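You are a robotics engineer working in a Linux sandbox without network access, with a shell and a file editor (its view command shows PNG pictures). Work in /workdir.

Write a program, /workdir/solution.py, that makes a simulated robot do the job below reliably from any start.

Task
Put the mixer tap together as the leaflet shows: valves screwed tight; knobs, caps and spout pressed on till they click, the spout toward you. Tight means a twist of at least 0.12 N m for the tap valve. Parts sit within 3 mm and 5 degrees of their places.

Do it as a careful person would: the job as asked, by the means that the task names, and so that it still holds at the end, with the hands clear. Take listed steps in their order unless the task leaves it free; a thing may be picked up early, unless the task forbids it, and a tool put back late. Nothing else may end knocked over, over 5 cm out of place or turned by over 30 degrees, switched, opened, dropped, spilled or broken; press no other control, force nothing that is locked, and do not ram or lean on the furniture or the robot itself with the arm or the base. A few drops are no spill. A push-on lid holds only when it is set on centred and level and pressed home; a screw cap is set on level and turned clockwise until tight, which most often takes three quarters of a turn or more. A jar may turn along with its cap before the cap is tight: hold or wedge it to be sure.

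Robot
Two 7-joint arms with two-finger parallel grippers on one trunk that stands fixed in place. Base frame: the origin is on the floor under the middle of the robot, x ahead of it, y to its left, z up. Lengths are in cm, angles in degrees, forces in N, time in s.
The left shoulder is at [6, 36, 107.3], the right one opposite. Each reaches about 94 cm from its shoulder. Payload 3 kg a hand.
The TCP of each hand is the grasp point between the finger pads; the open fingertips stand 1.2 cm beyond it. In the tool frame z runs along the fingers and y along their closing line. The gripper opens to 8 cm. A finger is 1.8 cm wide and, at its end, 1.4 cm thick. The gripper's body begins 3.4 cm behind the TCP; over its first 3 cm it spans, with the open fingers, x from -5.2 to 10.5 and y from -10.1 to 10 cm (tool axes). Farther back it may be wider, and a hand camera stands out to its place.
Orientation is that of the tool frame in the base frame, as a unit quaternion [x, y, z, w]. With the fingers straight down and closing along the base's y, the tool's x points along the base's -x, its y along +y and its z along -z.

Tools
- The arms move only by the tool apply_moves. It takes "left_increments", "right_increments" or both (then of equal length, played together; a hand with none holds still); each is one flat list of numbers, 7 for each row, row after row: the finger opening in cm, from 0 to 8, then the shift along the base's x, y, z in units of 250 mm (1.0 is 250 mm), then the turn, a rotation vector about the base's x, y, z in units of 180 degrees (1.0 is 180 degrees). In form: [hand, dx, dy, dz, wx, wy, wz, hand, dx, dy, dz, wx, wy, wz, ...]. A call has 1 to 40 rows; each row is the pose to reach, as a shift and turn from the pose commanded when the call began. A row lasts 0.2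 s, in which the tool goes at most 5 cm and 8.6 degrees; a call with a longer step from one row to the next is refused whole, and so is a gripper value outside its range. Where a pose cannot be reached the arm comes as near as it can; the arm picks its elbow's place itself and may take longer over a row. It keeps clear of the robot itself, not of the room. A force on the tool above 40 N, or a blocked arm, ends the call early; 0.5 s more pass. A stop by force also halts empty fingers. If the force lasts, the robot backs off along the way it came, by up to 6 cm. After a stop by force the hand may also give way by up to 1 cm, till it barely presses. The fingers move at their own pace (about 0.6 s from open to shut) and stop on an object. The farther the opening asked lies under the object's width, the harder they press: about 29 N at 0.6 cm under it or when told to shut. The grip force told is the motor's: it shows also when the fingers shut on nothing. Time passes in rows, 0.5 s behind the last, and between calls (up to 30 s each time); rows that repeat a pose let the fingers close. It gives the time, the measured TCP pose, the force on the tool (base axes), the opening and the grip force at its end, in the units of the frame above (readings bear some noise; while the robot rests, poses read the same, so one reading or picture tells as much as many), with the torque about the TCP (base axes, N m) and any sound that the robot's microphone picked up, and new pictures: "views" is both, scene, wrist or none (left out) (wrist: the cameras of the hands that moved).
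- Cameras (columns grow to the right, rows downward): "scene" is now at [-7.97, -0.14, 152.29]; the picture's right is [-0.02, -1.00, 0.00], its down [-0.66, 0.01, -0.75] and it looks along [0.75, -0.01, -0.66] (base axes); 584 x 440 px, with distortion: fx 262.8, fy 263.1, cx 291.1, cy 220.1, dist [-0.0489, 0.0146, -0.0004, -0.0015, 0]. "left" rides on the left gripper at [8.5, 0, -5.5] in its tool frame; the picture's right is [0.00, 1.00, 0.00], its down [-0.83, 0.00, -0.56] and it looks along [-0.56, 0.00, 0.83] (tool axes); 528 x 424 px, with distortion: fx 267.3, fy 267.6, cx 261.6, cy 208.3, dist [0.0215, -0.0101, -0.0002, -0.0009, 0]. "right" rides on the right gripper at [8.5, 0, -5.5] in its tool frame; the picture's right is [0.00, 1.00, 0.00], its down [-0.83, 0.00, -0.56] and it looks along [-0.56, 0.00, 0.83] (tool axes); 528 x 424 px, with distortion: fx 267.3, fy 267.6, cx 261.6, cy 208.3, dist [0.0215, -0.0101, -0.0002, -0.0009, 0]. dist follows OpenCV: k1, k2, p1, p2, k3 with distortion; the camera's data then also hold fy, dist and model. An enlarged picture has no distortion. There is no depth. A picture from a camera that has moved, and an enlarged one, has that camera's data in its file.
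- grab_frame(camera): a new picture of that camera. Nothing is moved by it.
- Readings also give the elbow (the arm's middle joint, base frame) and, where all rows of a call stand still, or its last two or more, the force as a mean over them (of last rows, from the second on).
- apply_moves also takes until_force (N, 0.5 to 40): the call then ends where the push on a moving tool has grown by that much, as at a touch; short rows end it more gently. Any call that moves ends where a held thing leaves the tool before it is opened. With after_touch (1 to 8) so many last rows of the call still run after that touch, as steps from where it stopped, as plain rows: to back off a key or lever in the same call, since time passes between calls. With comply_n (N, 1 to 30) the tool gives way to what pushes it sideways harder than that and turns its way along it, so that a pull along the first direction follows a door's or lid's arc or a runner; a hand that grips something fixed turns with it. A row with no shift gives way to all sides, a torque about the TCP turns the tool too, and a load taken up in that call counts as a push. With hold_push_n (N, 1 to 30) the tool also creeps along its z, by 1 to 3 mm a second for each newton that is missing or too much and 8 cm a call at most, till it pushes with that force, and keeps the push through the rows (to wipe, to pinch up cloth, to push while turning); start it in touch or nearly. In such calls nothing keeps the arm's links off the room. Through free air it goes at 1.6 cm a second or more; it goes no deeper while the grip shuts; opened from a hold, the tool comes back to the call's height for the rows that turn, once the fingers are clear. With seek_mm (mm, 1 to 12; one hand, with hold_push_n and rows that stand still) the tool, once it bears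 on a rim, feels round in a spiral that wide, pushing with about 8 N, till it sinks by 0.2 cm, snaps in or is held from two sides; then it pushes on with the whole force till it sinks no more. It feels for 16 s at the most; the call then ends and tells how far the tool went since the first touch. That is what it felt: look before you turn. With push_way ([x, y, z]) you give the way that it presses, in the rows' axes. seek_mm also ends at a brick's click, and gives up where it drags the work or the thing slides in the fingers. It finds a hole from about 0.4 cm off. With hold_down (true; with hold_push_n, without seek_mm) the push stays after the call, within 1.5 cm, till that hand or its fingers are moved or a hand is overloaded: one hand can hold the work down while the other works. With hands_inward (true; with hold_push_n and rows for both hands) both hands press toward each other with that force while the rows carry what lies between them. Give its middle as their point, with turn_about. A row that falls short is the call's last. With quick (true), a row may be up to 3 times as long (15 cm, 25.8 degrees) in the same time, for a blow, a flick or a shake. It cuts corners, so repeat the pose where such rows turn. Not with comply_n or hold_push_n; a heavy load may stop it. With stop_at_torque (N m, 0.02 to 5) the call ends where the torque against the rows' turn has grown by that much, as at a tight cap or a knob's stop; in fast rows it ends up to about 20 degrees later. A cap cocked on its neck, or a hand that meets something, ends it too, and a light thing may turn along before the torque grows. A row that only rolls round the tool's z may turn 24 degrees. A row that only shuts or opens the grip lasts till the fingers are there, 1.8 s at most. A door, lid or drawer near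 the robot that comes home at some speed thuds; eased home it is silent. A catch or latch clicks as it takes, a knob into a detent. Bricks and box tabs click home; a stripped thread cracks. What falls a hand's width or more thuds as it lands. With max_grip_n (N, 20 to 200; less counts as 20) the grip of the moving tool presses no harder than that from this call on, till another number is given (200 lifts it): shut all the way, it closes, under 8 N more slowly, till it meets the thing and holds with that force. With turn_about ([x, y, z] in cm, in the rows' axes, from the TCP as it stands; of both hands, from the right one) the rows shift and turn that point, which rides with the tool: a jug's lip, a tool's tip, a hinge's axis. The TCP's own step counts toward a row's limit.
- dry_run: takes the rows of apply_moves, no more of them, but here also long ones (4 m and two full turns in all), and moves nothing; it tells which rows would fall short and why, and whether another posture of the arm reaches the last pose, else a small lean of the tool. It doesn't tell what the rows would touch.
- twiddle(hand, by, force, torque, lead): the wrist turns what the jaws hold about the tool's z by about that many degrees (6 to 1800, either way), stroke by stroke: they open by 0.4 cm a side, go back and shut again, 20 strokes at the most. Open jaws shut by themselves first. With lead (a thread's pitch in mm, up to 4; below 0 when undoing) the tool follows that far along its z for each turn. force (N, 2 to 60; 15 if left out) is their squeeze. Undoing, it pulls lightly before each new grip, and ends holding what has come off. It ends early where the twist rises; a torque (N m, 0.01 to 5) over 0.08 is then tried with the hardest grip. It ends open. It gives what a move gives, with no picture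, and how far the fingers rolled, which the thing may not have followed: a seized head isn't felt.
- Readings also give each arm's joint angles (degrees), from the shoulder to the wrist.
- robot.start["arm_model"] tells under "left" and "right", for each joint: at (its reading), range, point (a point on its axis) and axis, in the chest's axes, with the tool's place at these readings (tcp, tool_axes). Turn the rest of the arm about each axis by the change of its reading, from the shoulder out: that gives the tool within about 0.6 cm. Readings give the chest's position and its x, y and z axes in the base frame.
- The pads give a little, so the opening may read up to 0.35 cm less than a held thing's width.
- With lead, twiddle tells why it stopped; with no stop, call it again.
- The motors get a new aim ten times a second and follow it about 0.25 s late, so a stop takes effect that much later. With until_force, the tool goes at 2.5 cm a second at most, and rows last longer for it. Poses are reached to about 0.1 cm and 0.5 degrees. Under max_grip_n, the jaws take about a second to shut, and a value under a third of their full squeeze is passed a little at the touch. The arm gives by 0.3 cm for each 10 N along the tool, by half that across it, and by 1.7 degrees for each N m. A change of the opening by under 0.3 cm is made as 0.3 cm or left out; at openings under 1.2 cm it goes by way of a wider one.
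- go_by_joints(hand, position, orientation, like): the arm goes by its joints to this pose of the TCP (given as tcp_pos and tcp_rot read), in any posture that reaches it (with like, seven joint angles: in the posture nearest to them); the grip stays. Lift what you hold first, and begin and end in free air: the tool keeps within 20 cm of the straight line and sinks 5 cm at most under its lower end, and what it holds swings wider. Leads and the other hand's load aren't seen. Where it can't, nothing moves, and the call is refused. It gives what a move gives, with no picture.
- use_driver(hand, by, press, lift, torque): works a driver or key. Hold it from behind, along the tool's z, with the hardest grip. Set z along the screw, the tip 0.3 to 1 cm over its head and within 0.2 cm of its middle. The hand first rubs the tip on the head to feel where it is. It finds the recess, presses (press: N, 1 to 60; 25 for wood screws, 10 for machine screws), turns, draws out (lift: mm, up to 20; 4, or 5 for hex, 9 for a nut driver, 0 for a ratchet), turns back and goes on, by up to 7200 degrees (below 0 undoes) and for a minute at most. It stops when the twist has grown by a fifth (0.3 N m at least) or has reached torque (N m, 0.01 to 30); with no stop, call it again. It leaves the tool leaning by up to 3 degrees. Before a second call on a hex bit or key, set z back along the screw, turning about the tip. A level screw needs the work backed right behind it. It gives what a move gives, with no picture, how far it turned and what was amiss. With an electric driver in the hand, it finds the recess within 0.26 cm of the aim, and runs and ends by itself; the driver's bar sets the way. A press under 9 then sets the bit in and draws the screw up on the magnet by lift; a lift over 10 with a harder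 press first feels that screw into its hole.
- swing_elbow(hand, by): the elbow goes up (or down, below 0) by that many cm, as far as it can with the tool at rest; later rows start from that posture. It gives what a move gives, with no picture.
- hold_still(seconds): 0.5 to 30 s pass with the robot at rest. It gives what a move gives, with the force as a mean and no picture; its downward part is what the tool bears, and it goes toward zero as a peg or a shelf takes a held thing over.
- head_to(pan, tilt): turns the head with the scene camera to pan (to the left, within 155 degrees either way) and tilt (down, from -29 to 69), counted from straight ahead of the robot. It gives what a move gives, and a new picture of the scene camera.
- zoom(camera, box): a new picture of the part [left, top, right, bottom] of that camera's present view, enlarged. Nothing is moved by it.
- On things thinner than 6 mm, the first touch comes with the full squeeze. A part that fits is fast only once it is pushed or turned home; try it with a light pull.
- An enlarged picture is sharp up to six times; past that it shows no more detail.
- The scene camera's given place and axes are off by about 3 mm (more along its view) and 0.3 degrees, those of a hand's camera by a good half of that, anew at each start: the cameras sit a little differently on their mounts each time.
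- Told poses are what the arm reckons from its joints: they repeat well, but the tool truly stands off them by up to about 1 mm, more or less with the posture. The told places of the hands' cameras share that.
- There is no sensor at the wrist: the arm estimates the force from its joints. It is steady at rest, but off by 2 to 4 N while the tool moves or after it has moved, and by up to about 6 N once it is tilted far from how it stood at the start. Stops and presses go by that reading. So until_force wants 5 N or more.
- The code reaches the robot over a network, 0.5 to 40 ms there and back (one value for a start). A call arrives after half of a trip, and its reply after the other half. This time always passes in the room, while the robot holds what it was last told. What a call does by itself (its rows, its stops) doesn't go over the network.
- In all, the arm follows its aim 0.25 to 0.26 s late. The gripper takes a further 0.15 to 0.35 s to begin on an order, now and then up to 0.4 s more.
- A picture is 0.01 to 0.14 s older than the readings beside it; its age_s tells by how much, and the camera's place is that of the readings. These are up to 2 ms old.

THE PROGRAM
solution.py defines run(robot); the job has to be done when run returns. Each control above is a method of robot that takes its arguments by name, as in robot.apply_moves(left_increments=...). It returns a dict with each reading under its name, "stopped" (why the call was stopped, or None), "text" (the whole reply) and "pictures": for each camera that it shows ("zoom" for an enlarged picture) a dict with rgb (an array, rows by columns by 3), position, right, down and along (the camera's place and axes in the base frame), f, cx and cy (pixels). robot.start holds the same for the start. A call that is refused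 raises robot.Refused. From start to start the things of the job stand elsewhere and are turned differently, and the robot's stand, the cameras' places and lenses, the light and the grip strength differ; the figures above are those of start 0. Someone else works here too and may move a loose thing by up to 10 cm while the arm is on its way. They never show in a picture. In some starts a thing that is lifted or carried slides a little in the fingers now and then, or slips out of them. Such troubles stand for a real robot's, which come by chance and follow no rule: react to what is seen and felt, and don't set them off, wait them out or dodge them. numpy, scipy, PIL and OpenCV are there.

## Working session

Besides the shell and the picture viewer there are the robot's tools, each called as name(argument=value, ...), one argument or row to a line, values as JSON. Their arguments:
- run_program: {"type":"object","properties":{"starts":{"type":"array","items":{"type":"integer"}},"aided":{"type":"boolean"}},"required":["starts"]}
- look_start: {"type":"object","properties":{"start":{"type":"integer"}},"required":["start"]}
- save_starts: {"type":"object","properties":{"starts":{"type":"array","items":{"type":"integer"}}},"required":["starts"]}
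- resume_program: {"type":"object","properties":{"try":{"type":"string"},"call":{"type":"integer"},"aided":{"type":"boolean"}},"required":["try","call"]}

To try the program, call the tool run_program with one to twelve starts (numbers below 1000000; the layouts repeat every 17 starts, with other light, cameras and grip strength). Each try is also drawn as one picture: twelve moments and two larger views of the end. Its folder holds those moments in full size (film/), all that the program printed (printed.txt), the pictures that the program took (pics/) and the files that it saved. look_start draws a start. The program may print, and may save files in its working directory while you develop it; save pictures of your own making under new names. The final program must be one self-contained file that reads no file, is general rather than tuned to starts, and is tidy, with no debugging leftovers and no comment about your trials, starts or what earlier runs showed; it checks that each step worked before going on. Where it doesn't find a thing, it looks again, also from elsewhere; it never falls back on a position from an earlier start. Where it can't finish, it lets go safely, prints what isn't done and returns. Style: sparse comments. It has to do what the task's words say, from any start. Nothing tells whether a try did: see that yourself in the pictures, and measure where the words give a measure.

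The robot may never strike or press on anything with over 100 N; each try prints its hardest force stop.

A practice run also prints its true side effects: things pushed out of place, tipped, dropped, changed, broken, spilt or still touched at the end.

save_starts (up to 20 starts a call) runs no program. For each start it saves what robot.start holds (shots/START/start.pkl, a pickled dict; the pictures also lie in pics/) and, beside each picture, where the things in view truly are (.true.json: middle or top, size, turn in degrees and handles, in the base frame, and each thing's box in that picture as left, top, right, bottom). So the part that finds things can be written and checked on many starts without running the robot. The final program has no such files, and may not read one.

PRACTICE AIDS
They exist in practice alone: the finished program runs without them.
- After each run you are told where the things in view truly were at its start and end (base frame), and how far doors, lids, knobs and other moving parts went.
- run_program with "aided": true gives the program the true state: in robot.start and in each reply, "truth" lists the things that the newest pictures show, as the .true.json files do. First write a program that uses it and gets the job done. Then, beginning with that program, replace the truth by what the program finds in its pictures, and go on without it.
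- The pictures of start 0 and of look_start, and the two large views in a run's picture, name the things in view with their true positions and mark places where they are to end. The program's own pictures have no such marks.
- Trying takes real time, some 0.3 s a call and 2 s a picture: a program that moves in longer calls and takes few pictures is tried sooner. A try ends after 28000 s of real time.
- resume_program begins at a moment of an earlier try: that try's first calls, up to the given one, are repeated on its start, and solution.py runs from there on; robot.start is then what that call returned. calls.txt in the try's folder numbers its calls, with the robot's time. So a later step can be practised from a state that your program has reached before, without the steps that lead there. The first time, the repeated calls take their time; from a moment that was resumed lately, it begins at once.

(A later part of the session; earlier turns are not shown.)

```bash
cd /workdir; sed -n '13,200p' runs/017*/printed.txt | grep -v -E '^[0-9]+ (down|open) \[\]|grip|near' | cut -c1-330
```

```text
13 plan spout collar 3.263 left left [ 0.  0. -1.] -165.0 165.0
14 sight spout collar 0.633 [75.675 37.086 74.057] [ 0.075 -0.014  0.057] [-0. -0.  1.]
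17 held spout collar 4.51 [-0.01  -0.045  1.463] 0.568 [0.019 0.001 1.457] [ 0.002  0.    -1.   ] 0.57 [0.025 0.002 1.453] [ 0.001 -0.    -1.   ]
18 mark 0.485 [0.025 0.035 0.009]
20 in [] [-0.065 -0.009 -3.737] [-0.5  0.3 -2.4] [([64.3, 20.5, 80.7], 0, 51.0)]
22 after 0.347 [-0.03  -0.09  -4.182] [-0.003  0.002  1.   ] [([64.3, 20.4, 80.2], 0, 51.0)]
23 plan washer jumper 0.219 left left [ 0.  0. -1.] 150.0 165.0
24 sight washer jumper 0.608 [45.889 13.235 74.048] [-0.011 -0.065  0.048] [-0.  0.  1.]
27 held washer jumper 0.5 [-0.023 -0.055  2.822] 0.424 [-0.069 -0.032  2.823] [ 0.004  0.007 -1.   ] 0.527 [ 0.042 -0.021  2.686] [ 0.055  0.005 -0.998]
28 mark 0.581 [0.06  0.028 0.011]
30 in ["stopped in row 6 (left hand): the force on the tool changed by as much as was asked; the commanded pose now lies on the row's line, as far along as the tool got"] [ 0.011 -0.01  -0.95 ] [ 0.1  0.4 -0.8] [([48.4, 20.5, 75.4], 0, 71.0), ([69.9, 25.8, 81.7], 5, 49.0)]
32 after 0.453 [ 0.025 -0.023 -1.162] [-0.008  0.001  1.   ] [([48.4, 20.5, 75.4], 0, 71.0), ([69.8, 25.9, 81.6], 0, 49.0)]
33 plan valve seal 3.279 left left [ 0.  0. -1.] 120.0 180.0
34 sight valve seal 0.554 [45.199 -3.821 76.25 ] [-0.001 -0.021  0.05 ] [-0.  0.  1.]
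37 held valve seal 1.27 [-0.011 -0.005  1.21 ] -0.004 [-0.017 -0.005  1.21 ] [ 0.    -0.002 -1.   ] -0.016 [-0.     0.003  1.199] [-0.006  0.001 -1.   ]
38 mark 0.501 [0.08  0.066 0.021]
40 in [] [ 0.063 -0.028  0.35 ] [-0.6 -1.6 -1.5] [([42.0, 0.1, 76.4], 0, 130.0), ([69.8, 25.9, 81.9], 0, -169.0)]
41 after 0.502 [ 0.023 -0.03  -0.009] [-0.005  0.001  1.   ] [([42.0, 0.1, 76.4], 0, 130.0), ([69.8, 25.9, 81.6], 0, -169.0)]
42 plan spout ring 16.113 left left [ 0.101 -0.027 -0.995] -15.0 180.0
43 sight spout ring 0.491 [48.372 -7.606 76.236] [-0.028 -0.006  0.036] [ 0. -0.  1.]
46 held spout ring 2.86 [-0.156 -0.039  1.325] 0.074 [-0.208 -0.04   1.32 ] [ 0.115 -0.003 -0.993] 0.078 [-0.02  -0.047  1.18 ] [ 0.108  0.002 -0.994]
47 mark 0.544 [0.022 0.059 0.005]
49 in [] [ 0.033 -0.023  0.375] [ 0.2  0.1 -0.5] [([64.3, 20.5, 84.4], 1, -35.0)]
50 after 0.527 [-0.011 -0.041  0.128] [-0.011 -0.017  1.   ] [([64.4, 20.5, 84.0], 0, -37.0)]
51 plan tap valve 176.817 right left [ 0.301 -0.026 -0.953] -5.0 180.0
52 sight tap valve 0.553 [74.385 13.015 75.769] [-0.052  0.002 -0.012] [-0.948  0.095 -0.305]
55 held tap valve 2.45 [ 1.91  -0.038  0.567] 0.465 [2.066 0.025 0.57 ] [-1.    -0.014  0.009] 0.459 [2.089 0.028 0.555] [-1.    -0.016  0.011]
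56 meet 4.769 0.023 0.107 [40.358 10.531 89.   ] [ 0.     0.707 -0.707]
57 held tap valve 2.45 [2.066 0.025 0.57 ] 0.384 [2.072 0.026 0.573] [-1.    -0.014  0.008] 0.388 [2.046 0.027 0.595] [-1.    -0.014  0.005]
58 offer 0.418 [ 0.067  0.046 -0.263] [-0.005  0.004 -0.005]
59 meet [] [-0.071 -0.001  0.059]
60 took 0.72 [ 2.7 -0.4  0.5] [-2.2  1.5 -1.2]
61 held tap valve 0.72 [-0.049 -0.017  4.361] 0.327 [-0.085 -0.01   4.356] [-0.011 -0.003 -1.   ] 0.341 [-0.011  0.005  4.25 ] [ 0.004 -0.001 -1.   ]
62 held tap valve 0.72 [-0.085 -0.01   4.356] 0.304 [-0.051 -0.004  4.351] [-0.016 -0.002 -1.   ] 0.334 [ 0.001 -0.01   4.259] [-0.002  0.003 -1.   ]
63 mark 0.453 [ 0.057  0.034 -0.002]
65 in ["stopped in row 8 (left hand): the force on the tool changed by as much as was asked; the commanded pose now lies on the row's line, as far along as the tool got"] [0.13  0.021 0.   ] [ 1.2  1.  -0.8] [([69.7, 25.9, 83.7], 0, 179.0), ([57.8, 34.7, 75.1], 108, 139.0)]
67 stands 0.613 [-0.013  0.026  0.136] [-0.005  0.001  1.   ] [([69.7, 25.9, 83.7], 0, 179.0), ([57.8, 34.7, 75.1], 108, 139.0)]
68 twiddle ['fingers rolled: 900.0', 'strokes: 6'] [-0.031  0.022  2.37 ] 3.89 [([69.7, 25.9, 83.4], 0, -1.0), ([57.8, 34.7, 75.1], 108, 139.0)]
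69 twiddle ['fingers rolled: 182.0', 'strokes: 3', 'stopped: the twist at the wrist rose to the torque asked for'] [-0.101  0.012  2.33 ] 3.96 [([69.7, 25.9, 83.3], 0, 179.0), ([57.8, 34.7, 75.1], 108, 139.0)]
70 after 0.566 [-0.114  0.004 -0.346] [-0.004 -0.004  1.   ] [([69.7, 25.9, 83.3], 0, 179.0), ([57.8, 34.7, 75.1], 108, 139.0)]
71 plan valve shroud 0.506 left left [ 0.  0. -1.] 120.0 30.0
72 sight valve shroud 0.652 [81.187 21.67  74.054] [ 0.087 -0.03   0.054] [0. 0. 1.]
75 held valve shroud 3.98 [ 0.027 -0.013  3.196] 0.66 [ 0.019 -0.01   3.201] [-0.002  0.004 -1.   ] 0.66 [ 0.017 -0.01   3.203] [-0.003  0.004 -1.   ]
76 mark 0.605 [-0.023 -0.017  0.006]
78 in [] [ 0.086 -0.04  -1.751] [ 0.7  0.5 -1.1] [([69.8, 25.8, 81.7], 0, -63.0), ([62.9, 4.8, 76.1], 0, -102.0)]
80 after 0.658 [ 0.075 -0.023 -1.728] [ 0.003 -0.001  1.   ] [([69.8, 25.8, 81.7], 0, -63.0), ([62.9, 4.8, 76.1], 0, -102.0)]
81 plan tap knob 0.045 left left [ 0.  0. -1.] 75.0 45.0
82 sight tap knob 0.728 [76.218 51.423 74.036] [ 0.018 -0.077  0.036] [0. 0. 1.]
85 held tap knob 4.44 [-0.002 -0.007  2.124] 0.613 [-0.044 -0.002  2.103] [-0.001  0.001 -1.   ] 0.615 [-0.014 -0.002  2.089] [-0.003  0.001 -1.   ]
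86 mark 0.108 [-0.02  -0.044  0.001]
88 in ["stopped in row 7 (left hand): the force on the tool changed by as much as was asked; the commanded pose now lies on the row's line, as far along as the tool got"] [-0.021  0.049  2.767] [-0.5  0.3 -0.3] [([84.4, 30.6, 75.5], 0, -158.0), ([69.7, 25.9, 85.7], 0, -139.0)]
89 press 10 [] [0.029 0.039 2.757] [-1.1  1.1  8.9] [([84.4, 30.6, 75.5], 0, -158.0), ([69.8, 25.9, 85.7], 0, -139.0)]
90 press 18 [] [0.039 0.029 2.727] [-4.3  1.9 16.5] [([84.4, 30.6, 75.5], 0, -158.0), ([69.8, 25.9, 85.6], 0, -139.0)]
91 press 28 ['heard: snap'] [0.019 0.009 2.597] [-11.7   2.5  27.6] [([84.4, 30.6, 75.5], 0, -158.0), ([69.7, 25.9, 85.5], 0, -139.0)]
93 after 0.698 [0.006 0.026 2.647] [0.001 0.001 1.   ] [([84.4, 30.6, 75.5], 0, -158.0), ([69.7, 25.9, 85.5], 0, -139.0)]
94 plan red index cap 0.032 left left [ 0.  0. -1.] 75.0 60.0
95 sight red index cap 0.637 [81.184 43.593 74.015] [-0.016 -0.007  0.015] [-0.  0.  1.]
98 held red index cap 2.45 [0.014 0.062 1.965] 0.344 [-0.014  0.052  1.967] [-0.014 -0.009 -1.   ] 0.561 [-0.156 -0.002  2.113] [-0.025  0.011 -1.   ]
99 mark 0.662 [-0.004 -0.014  0.003]
101 in ["stopped in row 3 (left hand): the force on the tool changed by as much as was asked; the commanded pose now lies on the row's line, as far along as the tool got"] [ 0.024 -0.051  5.392] [0.  0.  0.1] [([69.8, 26.0, 87.7], 1, 46.0)]
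102 press 10 [] [-0.016 -0.111  5.292] [-2.8 -1.4  9.5] [([69.8, 25.9, 87.6], 4, 47.0)]
103 press 18 [] [-0.036 -0.131  5.222] [-9.5 -0.6 17.7] [([69.7, 25.9, 87.6], 6, 47.0)]
104 press 28 [] [-0.076 -0.161  5.162] [-14.    0.2  27.8] [([69.7, 25.9, 87.6], 8, 47.0)]
106 after 0.631 [-0.008 -0.049  5.197] [0.006 0.009 1.   ] [([69.7, 25.9, 87.4], 0, 46.0)]
107 plan swan-neck spout 9.528 left left [ 0.177 -0.211 -0.961] 130.0 -45.0
108 sight swan-neck spout 0.541 [ 51.585 -11.442  75.219] [ 0.013 -0.113  0.019] [ 0.01  -0.009  1.   ]
111 held swan-neck spout 1.78 [ 3.956 -0.036 12.058] 0.598 [ 3.805 -0.008 12.054] [-0.274  0.003 -0.962] 0.637 [ 3.784  0.002 11.947] [-0.259  0.001 -0.966]
112 mark 0.036 [-0.271  0.269 -0.001]
114 in ["stopped in row 3 (left hand): the force on the tool changed by as much as was asked; the commanded pose now lies on the row's line, as far along as the tool got"] [ 0.115 -0.091  1.715] [-1.1  1.7 -0.6] [([61.2, 23.6, 93.6], 1, -134.0)]
115 press 10 [] [ 0.015 -0.061  1.625] [-0.3  2.5  6.9] [([61.1, 23.6, 93.5], 1, -134.0)]
116 press 18 [] [ 0.055 -0.101  1.625] [-2.4  2.5 14.9] [([61.1, 23.6, 93.5], 1, -134.0)]
117 press 28 [] [ 0.135 -0.171  1.625] [-2.9  2.6 24.8] [([61.2, 23.5, 93.6], 2, -134.0)]
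119 after 0.021 [ 0.098  0.096 -2.354] [0.004 0.002 1.   ] [([68.0, 17.7, 92.8], 31, -135.0)]
```

```bash
cd /workdir && ls && wc -l src/*.py x3.py && cat build.sh sh.py
```

```text
__pycache__
build.sh
dev.py
geo.py
lib0.py
mont.py
ov.py
ov.txt
pics
runs
sh.py
shots
solution.py
src
start0
sv
t1.py
t10.py
t11.py
t2.py
t3.py
t4.py
t5.py
t6.py
t7.py
t8.py
t9.py
taps.pkl
tmp
x1.py
x2.py
x3.py
   44 src/00_head.py
   17 src/05_dev.py
  116 src/10_view.py
  163 src/20_solid.py
   44 src/22_fit.py
   47 src/25_parts.py
   84 src/30_arm.py
   93 src/35_room.py
  175 src/40_hand.py
   91 src/50_grips.py
  127 x3.py
 1001 total
#!/bin/bash
# build.sh [extra files]: solution.py = src + extra
cd /workdir; for f in src/*.py "$@"; do cat $f; echo; echo; done > solution.py; python -c "import ast;ast.parse(open('/workdir/solution.py').read())"
import sys,glob,cv2,numpy as np
# sh.py run n n n ... : sheet of noted pictures
run=sorted(glob.glob(f'/workdir/runs/{sys.argv[1]}*'))[0]; ims=[]
sc=float([a[2:] for a in sys.argv if a.startswith('s=')][0]) if any(a.startswith('s=') for a in sys.argv) else .7
for a in sys.argv[2:]:
    if a.startswith('s='): continue
    fs=sorted(glob.glob(f'{run}/n{int(a):03d}_*.jpg')) if a.isdigit() else [f for k in range(int(a.split('-')[0]),int(a.split('-')[1])+1) for f in glob.glob(f'{run}/n{k:03d}_*.jpg')] if a[0].isdigit() else sorted(glob.glob(f'{run}/n*{a}*.jpg'))
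    for f in fs:
        im=cv2.imread(f); n=max(1,round(im.shape[1]/540)); w=im.shape[1]//n
        for k in range(n):
            t=cv2.resize(im[:,k*w:(k+1)*w],(int(528*sc),int(425*sc)),interpolation=cv2.INTER_AREA); cv2.putText(t,f.split('/')[-1][1:-4],(3,13),0,.45,(0,255,255),1,cv2.LINE_AA); ims.append(t)
nc=min(len(ims),max(1,int(1600/(528*sc))))
while len(ims)%nc: ims.append(0*ims[0])
cv2.imwrite('/workdir/tmp/a.png',np.vstack([np.hstack(ims[i:i+nc]) for i in range(0,len(ims),nc)]))
```

```bash
cd /workdir && cat src/00_head.py src/05_dev.py src/10_view.py src/20_solid.py src/22_fit.py src/25_parts.py
```

```text
"""Assembles the mixer tap as its leaflet shows. Lengths in cm, angles in degrees."""
import itertools

import cv2
import numpy as np
from scipy.spatial.transform import Rotation

X, Y, Z = np.eye(3)


def unit(v):
    return v / np.maximum(np.linalg.norm(v, axis=-1, keepdims=True), 1e-12)


def norm(v):
    return float(np.linalg.norm(v))


def turn(axis, degrees):
    return cv2.Rodrigues(np.asarray(axis, float) * np.radians(degrees))[0]


def heading(degrees):
    return np.array([np.cos(np.radians(degrees)), np.sin(np.radians(degrees)), 0.0])


def bearing(v):
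    return float(np.degrees(np.arctan2(v[1], v[0])))


def wrap(degrees):
    return (degrees + 180) % 360 - 180


def angle(a, b):
    return float(np.degrees(np.arccos(np.clip(unit(a) @ unit(b), -1, 1))))


def rotvec(matrix):
    return Rotation.from_matrix(matrix).as_rotvec(degrees=True)


def from_rotvec(degrees):
    return turn(degrees, 1)
import time as _time
np.set_printoptions(precision=3, suppress=True, linewidth=200)
_N = [0]
def note(*a, pics=()):
    _N[0] += 1
    print(_N[0], *[round(float(x), 3) if isinstance(x, (float, np.floating)) else x for x in a])
    ims = []
    for v, *sets in pics:
        im = np.ascontiguousarray(v.rgb.clip(0, 255).astype(np.uint8))
        for pts, col in zip(sets, ((0, 255, 255), (255, 0, 255), (0, 255, 0))):
            for u in v.project(pts):
                if abs(u).max() < 5000: cv2.circle(im, (int(u[0] * 8), int(u[1] * 8)), 4, col, -1, cv2.LINE_AA, 3)
        ims.append(cv2.copyMakeBorder(im[:425], 0, max(0, 425 - im.shape[0]), 0, 0, 0))
    if ims:
        cv2.imwrite(f"n{_N[0]:03d}_{str(a[0]).replace(' ', '_')}.jpg", np.hstack(ims)[..., ::-1], [1, 88])
def drawn(views, shape, pose):
    return [(v, pose.apply(outline(v, shape, pose, 0.12)[0])) for v in views]
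# ---------------------------------------------------------------- pictures

class View:
    """An undistorted picture with its camera and cached edge maps."""

    def __init__(self, pic):
        self.rgb = np.asarray(pic["rgb"], np.float32)
        self.pos = np.array(pic["position"], float)
        self.axes = np.array([pic["right"], pic["down"], pic["along"]], float)
        self.f = float(pic["f"])
        self.c = np.array([pic["cx"], pic["cy"]], float) - 0.5
        self.size = np.array(self.rgb.shape[1::-1])
        self.screens = []
        self.cache = {}

    def blocked(self, pts):
        """Which points lie behind one of the screens: (pose, shape) of things in the way."""
        hidden = np.zeros(len(pts), bool)
        for pose, shape in self.screens:
            hidden |= shape.hides(pose.local(pts), pose.local(self.pos))
        return hidden

    def project(self, pts):
        v = (pts - self.pos) @ self.axes.T
        return self.f * v[..., :2] / np.maximum(v[..., 2:], 1e-3) + self.c

    def on_level(self, px, z):
        d = (np.asarray(px, float) - self.c) / self.f @ self.axes[:2] + self.axes[2]
        return self.pos + d * ((z - self.pos[2]) / d[..., 2:])

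    def scale(self, point):
        return self.f / max((point - self.pos) @ self.axes[2], 1e-3)

    def inside(self, px, margin=2):
        return np.all((px > margin) & (px < self.size - 1 - margin), axis=-1)

    def log(self, blur):
        key = ("log", blur)
        if key not in self.cache:
            self.cache[key] = np.log(cv2.GaussianBlur(self.rgb, (0, 0), blur) + 14)
        return self.cache[key]

    def field(self, blur):
        """Edge direction as a doubled angle, with a strength that saturates at one."""
        key = ("field", blur)
        if key not in self.cache:
            img = self.log(blur)
            mean = img.mean(2, keepdims=True)
            img = mean + 2 * (img - mean)
            gx = cv2.Sobel(img, cv2.CV_32F, 1, 0, scale=blur / 8)
            gy = cv2.Sobel(img, cv2.CV_32F, 0, 1, scale=blur / 8)
            xx, yy, xy = (gx * gx).sum(2), (gy * gy).sum(2), (gx * gy).sum(2)
            total = xx + yy + 1e-9
            ridge = np.sqrt(total)
            peak = cv2.dilate(ridge, np.ones((2 * int(round(1.5 * blur)) + 1,) * 2, np.uint8))
            gain = (ridge / peak) ** 2 / (total + 0.04 ** 2)
            self.cache[key] = np.dstack([(xx - yy) * gain, 2 * xy * gain])
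        return self.cache[key]

    def colours(self, pts):
        return sample(self.log(1.0), self.project(pts))

    def normals(self, pts, tangents):
        d = self.project(pts + 0.01 * tangents) - self.project(pts)
        return unit(np.stack([-d[..., 1], d[..., 0]], -1))

    def support(self, pts, tangents, blur, shifts=np.zeros((1, 3))):
        """How well the picture shows an edge at each model point, from -1 to 1, for each shift."""
        n = self.normals(pts, tangents)
        e = sample(self.field(max(1, round(2 * blur) / 2)), self.project(pts + shifts[:, None]))
        return e[..., 0] * (n[..., 0] ** 2 - n[..., 1] ** 2) + e[..., 1] * 2 * n[..., 0] * n[..., 1]

    def snap(self, pts, tangents, reach):
        """The nearest strong edge across each model point: pixel, normal, weight."""
        px, n = self.project(pts), self.normals(pts, tangents)
        t = np.arange(-reach - 1, reach + 1.01, 0.5)
        along = np.stack([-n[:, 1], n[:, 0]], -1)
        line = px[:, None] + t[:, None] * n[:, None]
        img = self.cache.setdefault("root", np.sqrt(cv2.GaussianBlur(self.rgb, (0, 0), 0.8) + 14))
        prof = sum(sample(img, line + k * along[:, None]) for k in (-1.5, 0, 1.5)) / 3
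        g = np.linalg.norm(prof[:, 2:] - prof[:, :-2], axis=2)
        t = t[1:-1]
        peak = (g[:, 1:-1] >= g[:, 2:]) & (g[:, 1:-1] > g[:, :-2])
        k = np.argmax(g[:, 1:-1] * peak * np.exp(-(t[1:-1] / reach) ** 2), axis=1) + 1
        i = np.arange(len(px))
        a, b, c = g[i, k - 1], g[i, k], g[i, k + 1]
        offset = t[k] + 0.25 * np.clip((a - c) / np.minimum(a - 2 * b + c, -1e-9), -1, 1)
        weight = b ** 2 / (b ** 2 + 0.3 ** 2) * peak[i, k - 1] * self.inside(px, reach + 2)
        return px + offset[:, None] * n, n, weight


def sample(img, px):
    flat = np.asarray(px, np.float32).reshape(-1, 2)
    count = len(flat)
    flat = np.concatenate([flat, np.zeros((1000 - count % 1000, 2), np.float32)]).reshape(-1, 1000, 2)
    out = cv2.remap(img, flat, None, cv2.INTER_LINEAR, borderMode=cv2.BORDER_CONSTANT)
    return out.reshape((-1,) + img.shape[2:])[:count].reshape(px.shape[:-1] + img.shape[2:])


def polish(items, x, slack, reach):
    """One robust least-squares step toward the edges. items: (view, x -> points and tangents)."""
    found = [view.snap(*model(x), reach) for view, model in items]
    weight = np.concatenate([f[2] for f in found])
    stiffness = np.maximum(np.asarray(slack, float), 1e-4) ** -2

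    def misses(y):
        return np.concatenate([((view.project(model(y)[0]) - px) * n).sum(1)
                               for (view, model), (px, n, _) in zip(items, found)])

    r = misses(x)
    jac = np.stack([(misses(x + 1e-3 * e) - r) / 1e-3 for e in np.eye(len(x))], 1)
    step = np.zeros(len(x))
    for _ in range(5):
        w = 0.1 * weight / (1 + ((r + jac @ step) / (0.35 * reach)) ** 2)
        step = -np.linalg.solve(jac.T @ (jac * w[:, None]) + np.diag(stiffness), jac.T @ (w * r) + x * stiffness)
    return x + step
# ---------------------------------------------------------------- shapes

def frame(axis):
    """A rotation whose third column is the given axis."""
    z = unit(np.asarray(axis, float))
    x = unit(np.cross(Y if abs(z[1]) < 0.9 else X, z))
    return np.column_stack([x, np.cross(z, x), z])


class Pose:
    """A place and an orientation; a @ b is b expressed outside of a."""

    def __init__(self, p, r=np.eye(3)):
        self.p, self.r = np.array(p, float), np.array(r, float)

    def __matmul__(self, other):
        return Pose(self.apply(other.p), self.r @ other.r)

    def __add__(self, shift):
        return Pose(self.p + shift, self.r)

    def apply(self, pts):
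        return np.asarray(pts, float) @ self.r.T + self.p

    def local(self, pts):
        return (pts - self.p) @ self.r

    def inverse(self):
        return Pose(-self.p @ self.r, self.r.T)

    @property
    def axis(self):
        return self.r[:, 2]


def segment(a, b, spacing):
    a, b = np.array(a, float), np.array(b, float)
    count = max(2, int(norm(b - a) / spacing))
    return a + np.outer((np.arange(count) + 0.5) / count, b - a), np.tile(unit(b - a), (count, 1))


def joined(pieces):
    return tuple(np.concatenate(column) for column in zip(*pieces))


class Solid:
    """A turned shape from its closed (radius, height) profile; a third entry marks a soft corner."""
    CELL = 0.01

    def __init__(self, *profile):
        self.profile = np.array([p[:2] for p in profile], float)
        self.sharp = np.array([len(p) == 2 and p[0] > 0 for p in profile])
        self.radius, self.top = self.profile.max(0)
        self.foot = self.profile[:, 1].min()
        cells = np.round((self.profile - [0, self.foot]) / self.CELL).astype(np.int32) + [0, 4]
        mask = np.zeros(cells.max(0)[::-1] + 5, np.uint8)
        cv2.fillPoly(mask, [cells], 1)
        self.mask = cv2.erode(mask, np.ones((3, 3), np.uint8)).astype(bool)

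    def contains(self, pts):
        r = np.hypot(pts[..., 0], pts[..., 1]) / self.CELL + 0.5
        h = (pts[..., 2] - self.foot) / self.CELL + 4.5
        rows, cols = self.mask.shape
        return self.mask[np.clip(h, 0, rows - 1).astype(int), np.clip(r, 0, cols - 1).astype(int)]

    def hides(self, pts, eye):
        steps = np.concatenate([np.arange(0.03, 0.5, 0.03), np.arange(0.5, 7, 0.08)])
        return self.contains(pts[:, None] + steps[:, None] * unit(eye - pts)[:, None]).any(1)

    def lines(self, eye, spacing):
        """Creases and silhouettes as pieces of (points, tangents)."""
        pieces = []
        for i, (r, h) in enumerate(self.profile):
            if self.sharp[i]:
                a = np.linspace(0, 2 * np.pi, max(10, int(2 * np.pi * r / spacing)), endpoint=False)
                c, s = np.cos(a), np.sin(a)
                pieces.append((np.stack([r * c, r * s, h + 0 * a], 1), np.stack([-s, c, 0 * a], 1)))
            j = (i + 1) % len(self.profile)
            r2, h2 = self.profile[j]
            if h2 - h > 0.25 and r > 0 and (self.sharp[i] or self.sharp[j]):
                cos = (r + (r2 - r) / (h2 - h) * (eye[2] - h)) / max(np.hypot(*eye[:2]), 1e-6)
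                for side in (-1, 1) if abs(cos) < 0.97 else ():
                    out = heading(bearing(eye) + side * np.degrees(np.arccos(cos)))
                    pieces.append(segment(r * out + h * Z, r2 * out + h2 * Z, spacing))
        return pieces

    def edges(self, eye, spacing):
        """Edge points that show from the eye, with their tangents, in the shape's own axes."""
        pts, tangents = joined(self.lines(eye, spacing))
        shown = ~self.hides(pts, eye)
        return pts[shown], tangents[shown]

    def skin(self):
        """Points all over the surface."""
        ring = np.vstack([segment([*a, 0], [*b, 0], 0.25)[0]
                          for a, b in zip(self.profile, np.roll(self.profile, 1, 0))] +
                         [np.pad(self.profile, ((0, 0), (0, 1)))])
        return np.vstack([np.outer(ring[:, 0], heading(a)) + np.outer(ring[:, 1], Z) for a in range(0, 360, 10)])


class Nut(Solid):
    """A turned shape with a hexagonal stretch whose flats face along y."""

    def __init__(self, flats, low, high, *profile):
        super().__init__(*profile)
        self.flats, self.span = flats, (low, high)

    def contains(self, pts):
        across = np.abs(pts @ np.array([heading(a) for a in (30, 90, 150)]).T).max(-1)
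        between = (pts[..., 2] > self.span[0]) & (pts[..., 2] < self.span[1] - 0.01)
        return super().contains(pts) | (between & (across < self.flats / 2 - 0.01))

    def lines(self, eye, spacing):
        corners = [self.flats / np.sqrt(3) * heading(a) for a in range(0, 420, 60)]
        low, high = (h * Z for h in self.span)
        pieces = super().lines(eye, spacing)
        for a, b in zip(corners, corners[1:]):
            pieces += [segment(a + low, a + high, spacing), segment(a + high, b + high, spacing)]
        return pieces


class SwanNeck(Solid):
    """A turned foot with a tube that rises from it and arches over toward x."""

    def __init__(self, bore, rise, bend, outlet, *profile):
        super().__init__(*profile)
        self.tube, self.rise, self.bend = bore, rise, bend
        a = np.radians(np.arange(0, 181, 3))
        arch = (np.stack([bend - bend * np.cos(a), 0 * a, rise + bend * np.sin(a)], 1),
                np.stack([np.sin(a), 0 * a, np.cos(a)], 1))
        self.spine = joined([segment(self.top * Z, rise * Z, 0.25), arch,
                             segment([2 * bend, 0, rise], [2 * bend, 0, outlet], 0.25)])

    def lines(self, eye, spacing):
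        pts, tangents = self.spine
        side = self.tube * unit(np.cross(tangents, eye - pts))
        return super().lines(eye, spacing) + [(pts + side, tangents), (pts - side, tangents)]

    def hides(self, pts, eye):
        ray, to = unit(eye - pts), self.spine[0] - pts[:, None]
        along = np.maximum((to * ray[:, None]).sum(2), 0)
        gap = np.linalg.norm(to - along[..., None] * ray[:, None], axis=2).min(1)
        return super().hides(pts, eye) | (gap < 0.9 * self.tube)

    def skin(self):
        pts, tangents = self.spine
        return np.vstack([super().skin()] + [pts + 1.1 * self.tube * (c * Y + s * np.cross(tangents, Y))
                                             for c, s, _ in map(heading, range(0, 360, 20))])


class Squashed:
    """A soft shape pressed together along its y."""

    def __init__(self, shape, share):
        self.shape, self.scale = shape, np.array([1, share, 1])
        self.radius, self.top = shape.radius, shape.top

    def edges(self, eye, spacing):
        pts, tangents = self.shape.edges(eye / self.scale, spacing)
        return pts * self.scale, unit(tangents * self.scale)

    def hides(self, pts, eye):
        return self.shape.hides(pts / self.scale, eye / self.scale)
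def outline(view, shape, pose, spacing):
    """The shape's edge points that the view can show, in the shape's axes."""
    pts, tangents = shape.edges(pose.local(view.pos), spacing)
    world = pose.apply(pts)
    shown = view.inside(view.project(world)) & ~view.blocked(world)
    return pts[shown], tangents[shown]


def grid(*spans, step):
    return np.array(list(itertools.product(*[np.arange(-s, s + 1e-6, step) if s else [0.0] for s in spans])))


def search(views, shape, poses, shifts, blur, spacing=0.25):
    """The best of the given poses and shifts, with its share of supported edge."""
    best = -1.0, poses[0]
    for pose in poses:
        total, count = np.zeros(len(shifts)), 0
        for view in views:
            pts, tangents = outline(view, shape, pose, spacing)
            if len(pts):
                total += view.support(pose.apply(pts), tangents @ pose.r.T, blur * view.scale(pose.p), shifts).sum(1)
                count += len(pts)
        k = np.argmax(total)
        if count > 8 and total[k] / count > best[0]:
            best = total[k] / count, pose + shifts[k]
    return best


def refine(views, shape, pose, slack, basis=np.eye(3), reaches=(6, 4, 3, 2)):
    """The fitted pose and its support. slack: play in shift and turn along the basis' axes."""
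    def moved(x):
        return Pose(pose.p + basis @ x[:3], from_rotvec(basis @ x[3:]) @ pose.r)

    def model(pts, tangents):
        return lambda x: (moved(x).apply(pts), tangents @ moved(x).r.T)

    x = np.zeros(6)
    for reach in reaches:
        shown = [(view, outline(view, shape, moved(x), 0.1)) for view in views]
        items = [(view, model(*edges)) for view, edges in shown if len(edges[0]) > 8]
        if not items:
            return 0.0, pose
        x = polish(items, x, slack, reach)
    return float(np.concatenate([view.support(*m(x), 1.5)[0] for view, m in items]).mean()), moved(x)
# ---------------------------------------------------------------- the kit
# Heights count from a part's foot, and on the tap from the table.

BOARD, BODY, SIDE, CENTRE, LIP = 3.0, 5.6, 7.4, 9.8, 0.3
SPREAD, DOTS = 7.6, 3.7
RACK, RIDGE, SOCKET = 1.4, 2.2, 3.3


def post(radius, height):
    return Solid((0, -height), (radius, -height, 0), (radius, -0.09), (radius - 0.09, 0), (1.1, 0),
                 (1.1, LIP), (1.045, LIP), (0.96, 0.14), (0.96, -1.3, 0), (0, -1.3))


class Kind:
    """A sort of part: its shape and colour, the width gripped, and the fingertips' height on it."""

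    def __init__(self, name, colour, width, tips, shape):
        self.name, self.colour, self.width, self.tips, self.shape = name, colour, width, tips, shape
        self.skin = shape.skin()
        self.soft = shape is O_RING


SIDE_POST, CENTRE_POST = post(1.6, SIDE - BODY), post(1.5, CENTRE - BODY)
O_RING = Solid((1.15, 0.1), (1.24, 0), (1.41, 0), (1.51, 0.1), (1.51, 0.3), (1.41, 0.4), (1.24, 0.4), (1.15, 0.3))
BUTTON = Solid((0, 0), (0.98, 0, 0), (0.98, 0.6, 0), (1.3, 0.6), (1.3, 1.2), (1.135, 1.5), (0, 1.5))

INSERT = Kind("flow insert", "green", 1.76, 0.8, Solid(
    (0, 0), (0.79, 0), (0.88, 0.09), (0.88, 1.51), (0.79, 1.6), (0, 1.6)))
COLLAR = Kind("spout collar", "chrome", 4.6, 0.2, Solid(
    (1.56, 0, 0), (2.3, 0), (2.3, 0.7), (2.0, 1.3), (1.56, 1.3)))
JUMPER = Kind("washer jumper", "brass", 0.58, 1.6, Solid(
    (0, 0), (0.845, 0), (0.845, 0.66), (0.29, 0.66, 0), (0.29, 2.82), (0.21, 2.9), (0, 2.9)))
SEAL = Kind("valve seal", "black", 3.0, 0.03, O_RING)
RING = Kind("spout ring", "white", 3.0, 0.03, O_RING)
VALVE = Kind("tap valve", "brass", 0.8, 3.1, Nut(
    2.2, 1.07, 2.3, (0, 0), (0.81, 0), (0.91, 0.1, 0), (0.91, 0.8), (1.5, 0.8), (1.5, 1.07), (0.7, 1.07, 0),
    (0.7, 2.3), (0.7, 2.86, 0), (0.63, 2.93), (0.4, 2.93, 0), (0.4, 4.4), (0.32, 4.48), (0, 4.48)))
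SHROUD = Kind("valve shroud", "chrome", 4.05, 2.0, Solid(
    (1.9, 0, 0), (2.1, 0), (1.985, 3.85), (1.795, 4.2), (0.765, 4.2), (0.765, 4.1, 0), (1.8, 4.0, 0)))
KNOB = Kind("tap knob", "chrome", 4.3, 0.9, Solid(
    (0, 0), (2.15, 0, 0), (2.15, 2.6, 0), (2.0, 3.1), (1.135, 3.1), (1.03, 3.0), (1.03, 2.4, 0), (0, 2.4)))
RED_CAP = Kind("red index cap", "red", 2.6, 0.7, BUTTON)
BLUE_CAP = Kind("blue index cap", "blue", 2.6, 0.7, BUTTON)
SPOUT = Kind("swan-neck spout", "chrome", 1.8, 12.5, SwanNeck(
    0.89, 10.0, 4.5, 7.7, (0, 0), (0.9, 0, 0), (0.9, 2.1, 0), (1.5, 2.1), (1.5, 3.28), (0.95, 3.75), (0, 3.75)))
KIT = [INSERT, COLLAR, JUMPER, JUMPER, SEAL, SEAL, RING, VALVE, VALVE,
       SHROUD, SHROUD, KNOB, KNOB, RED_CAP, BLUE_CAP, SPOUT]
```

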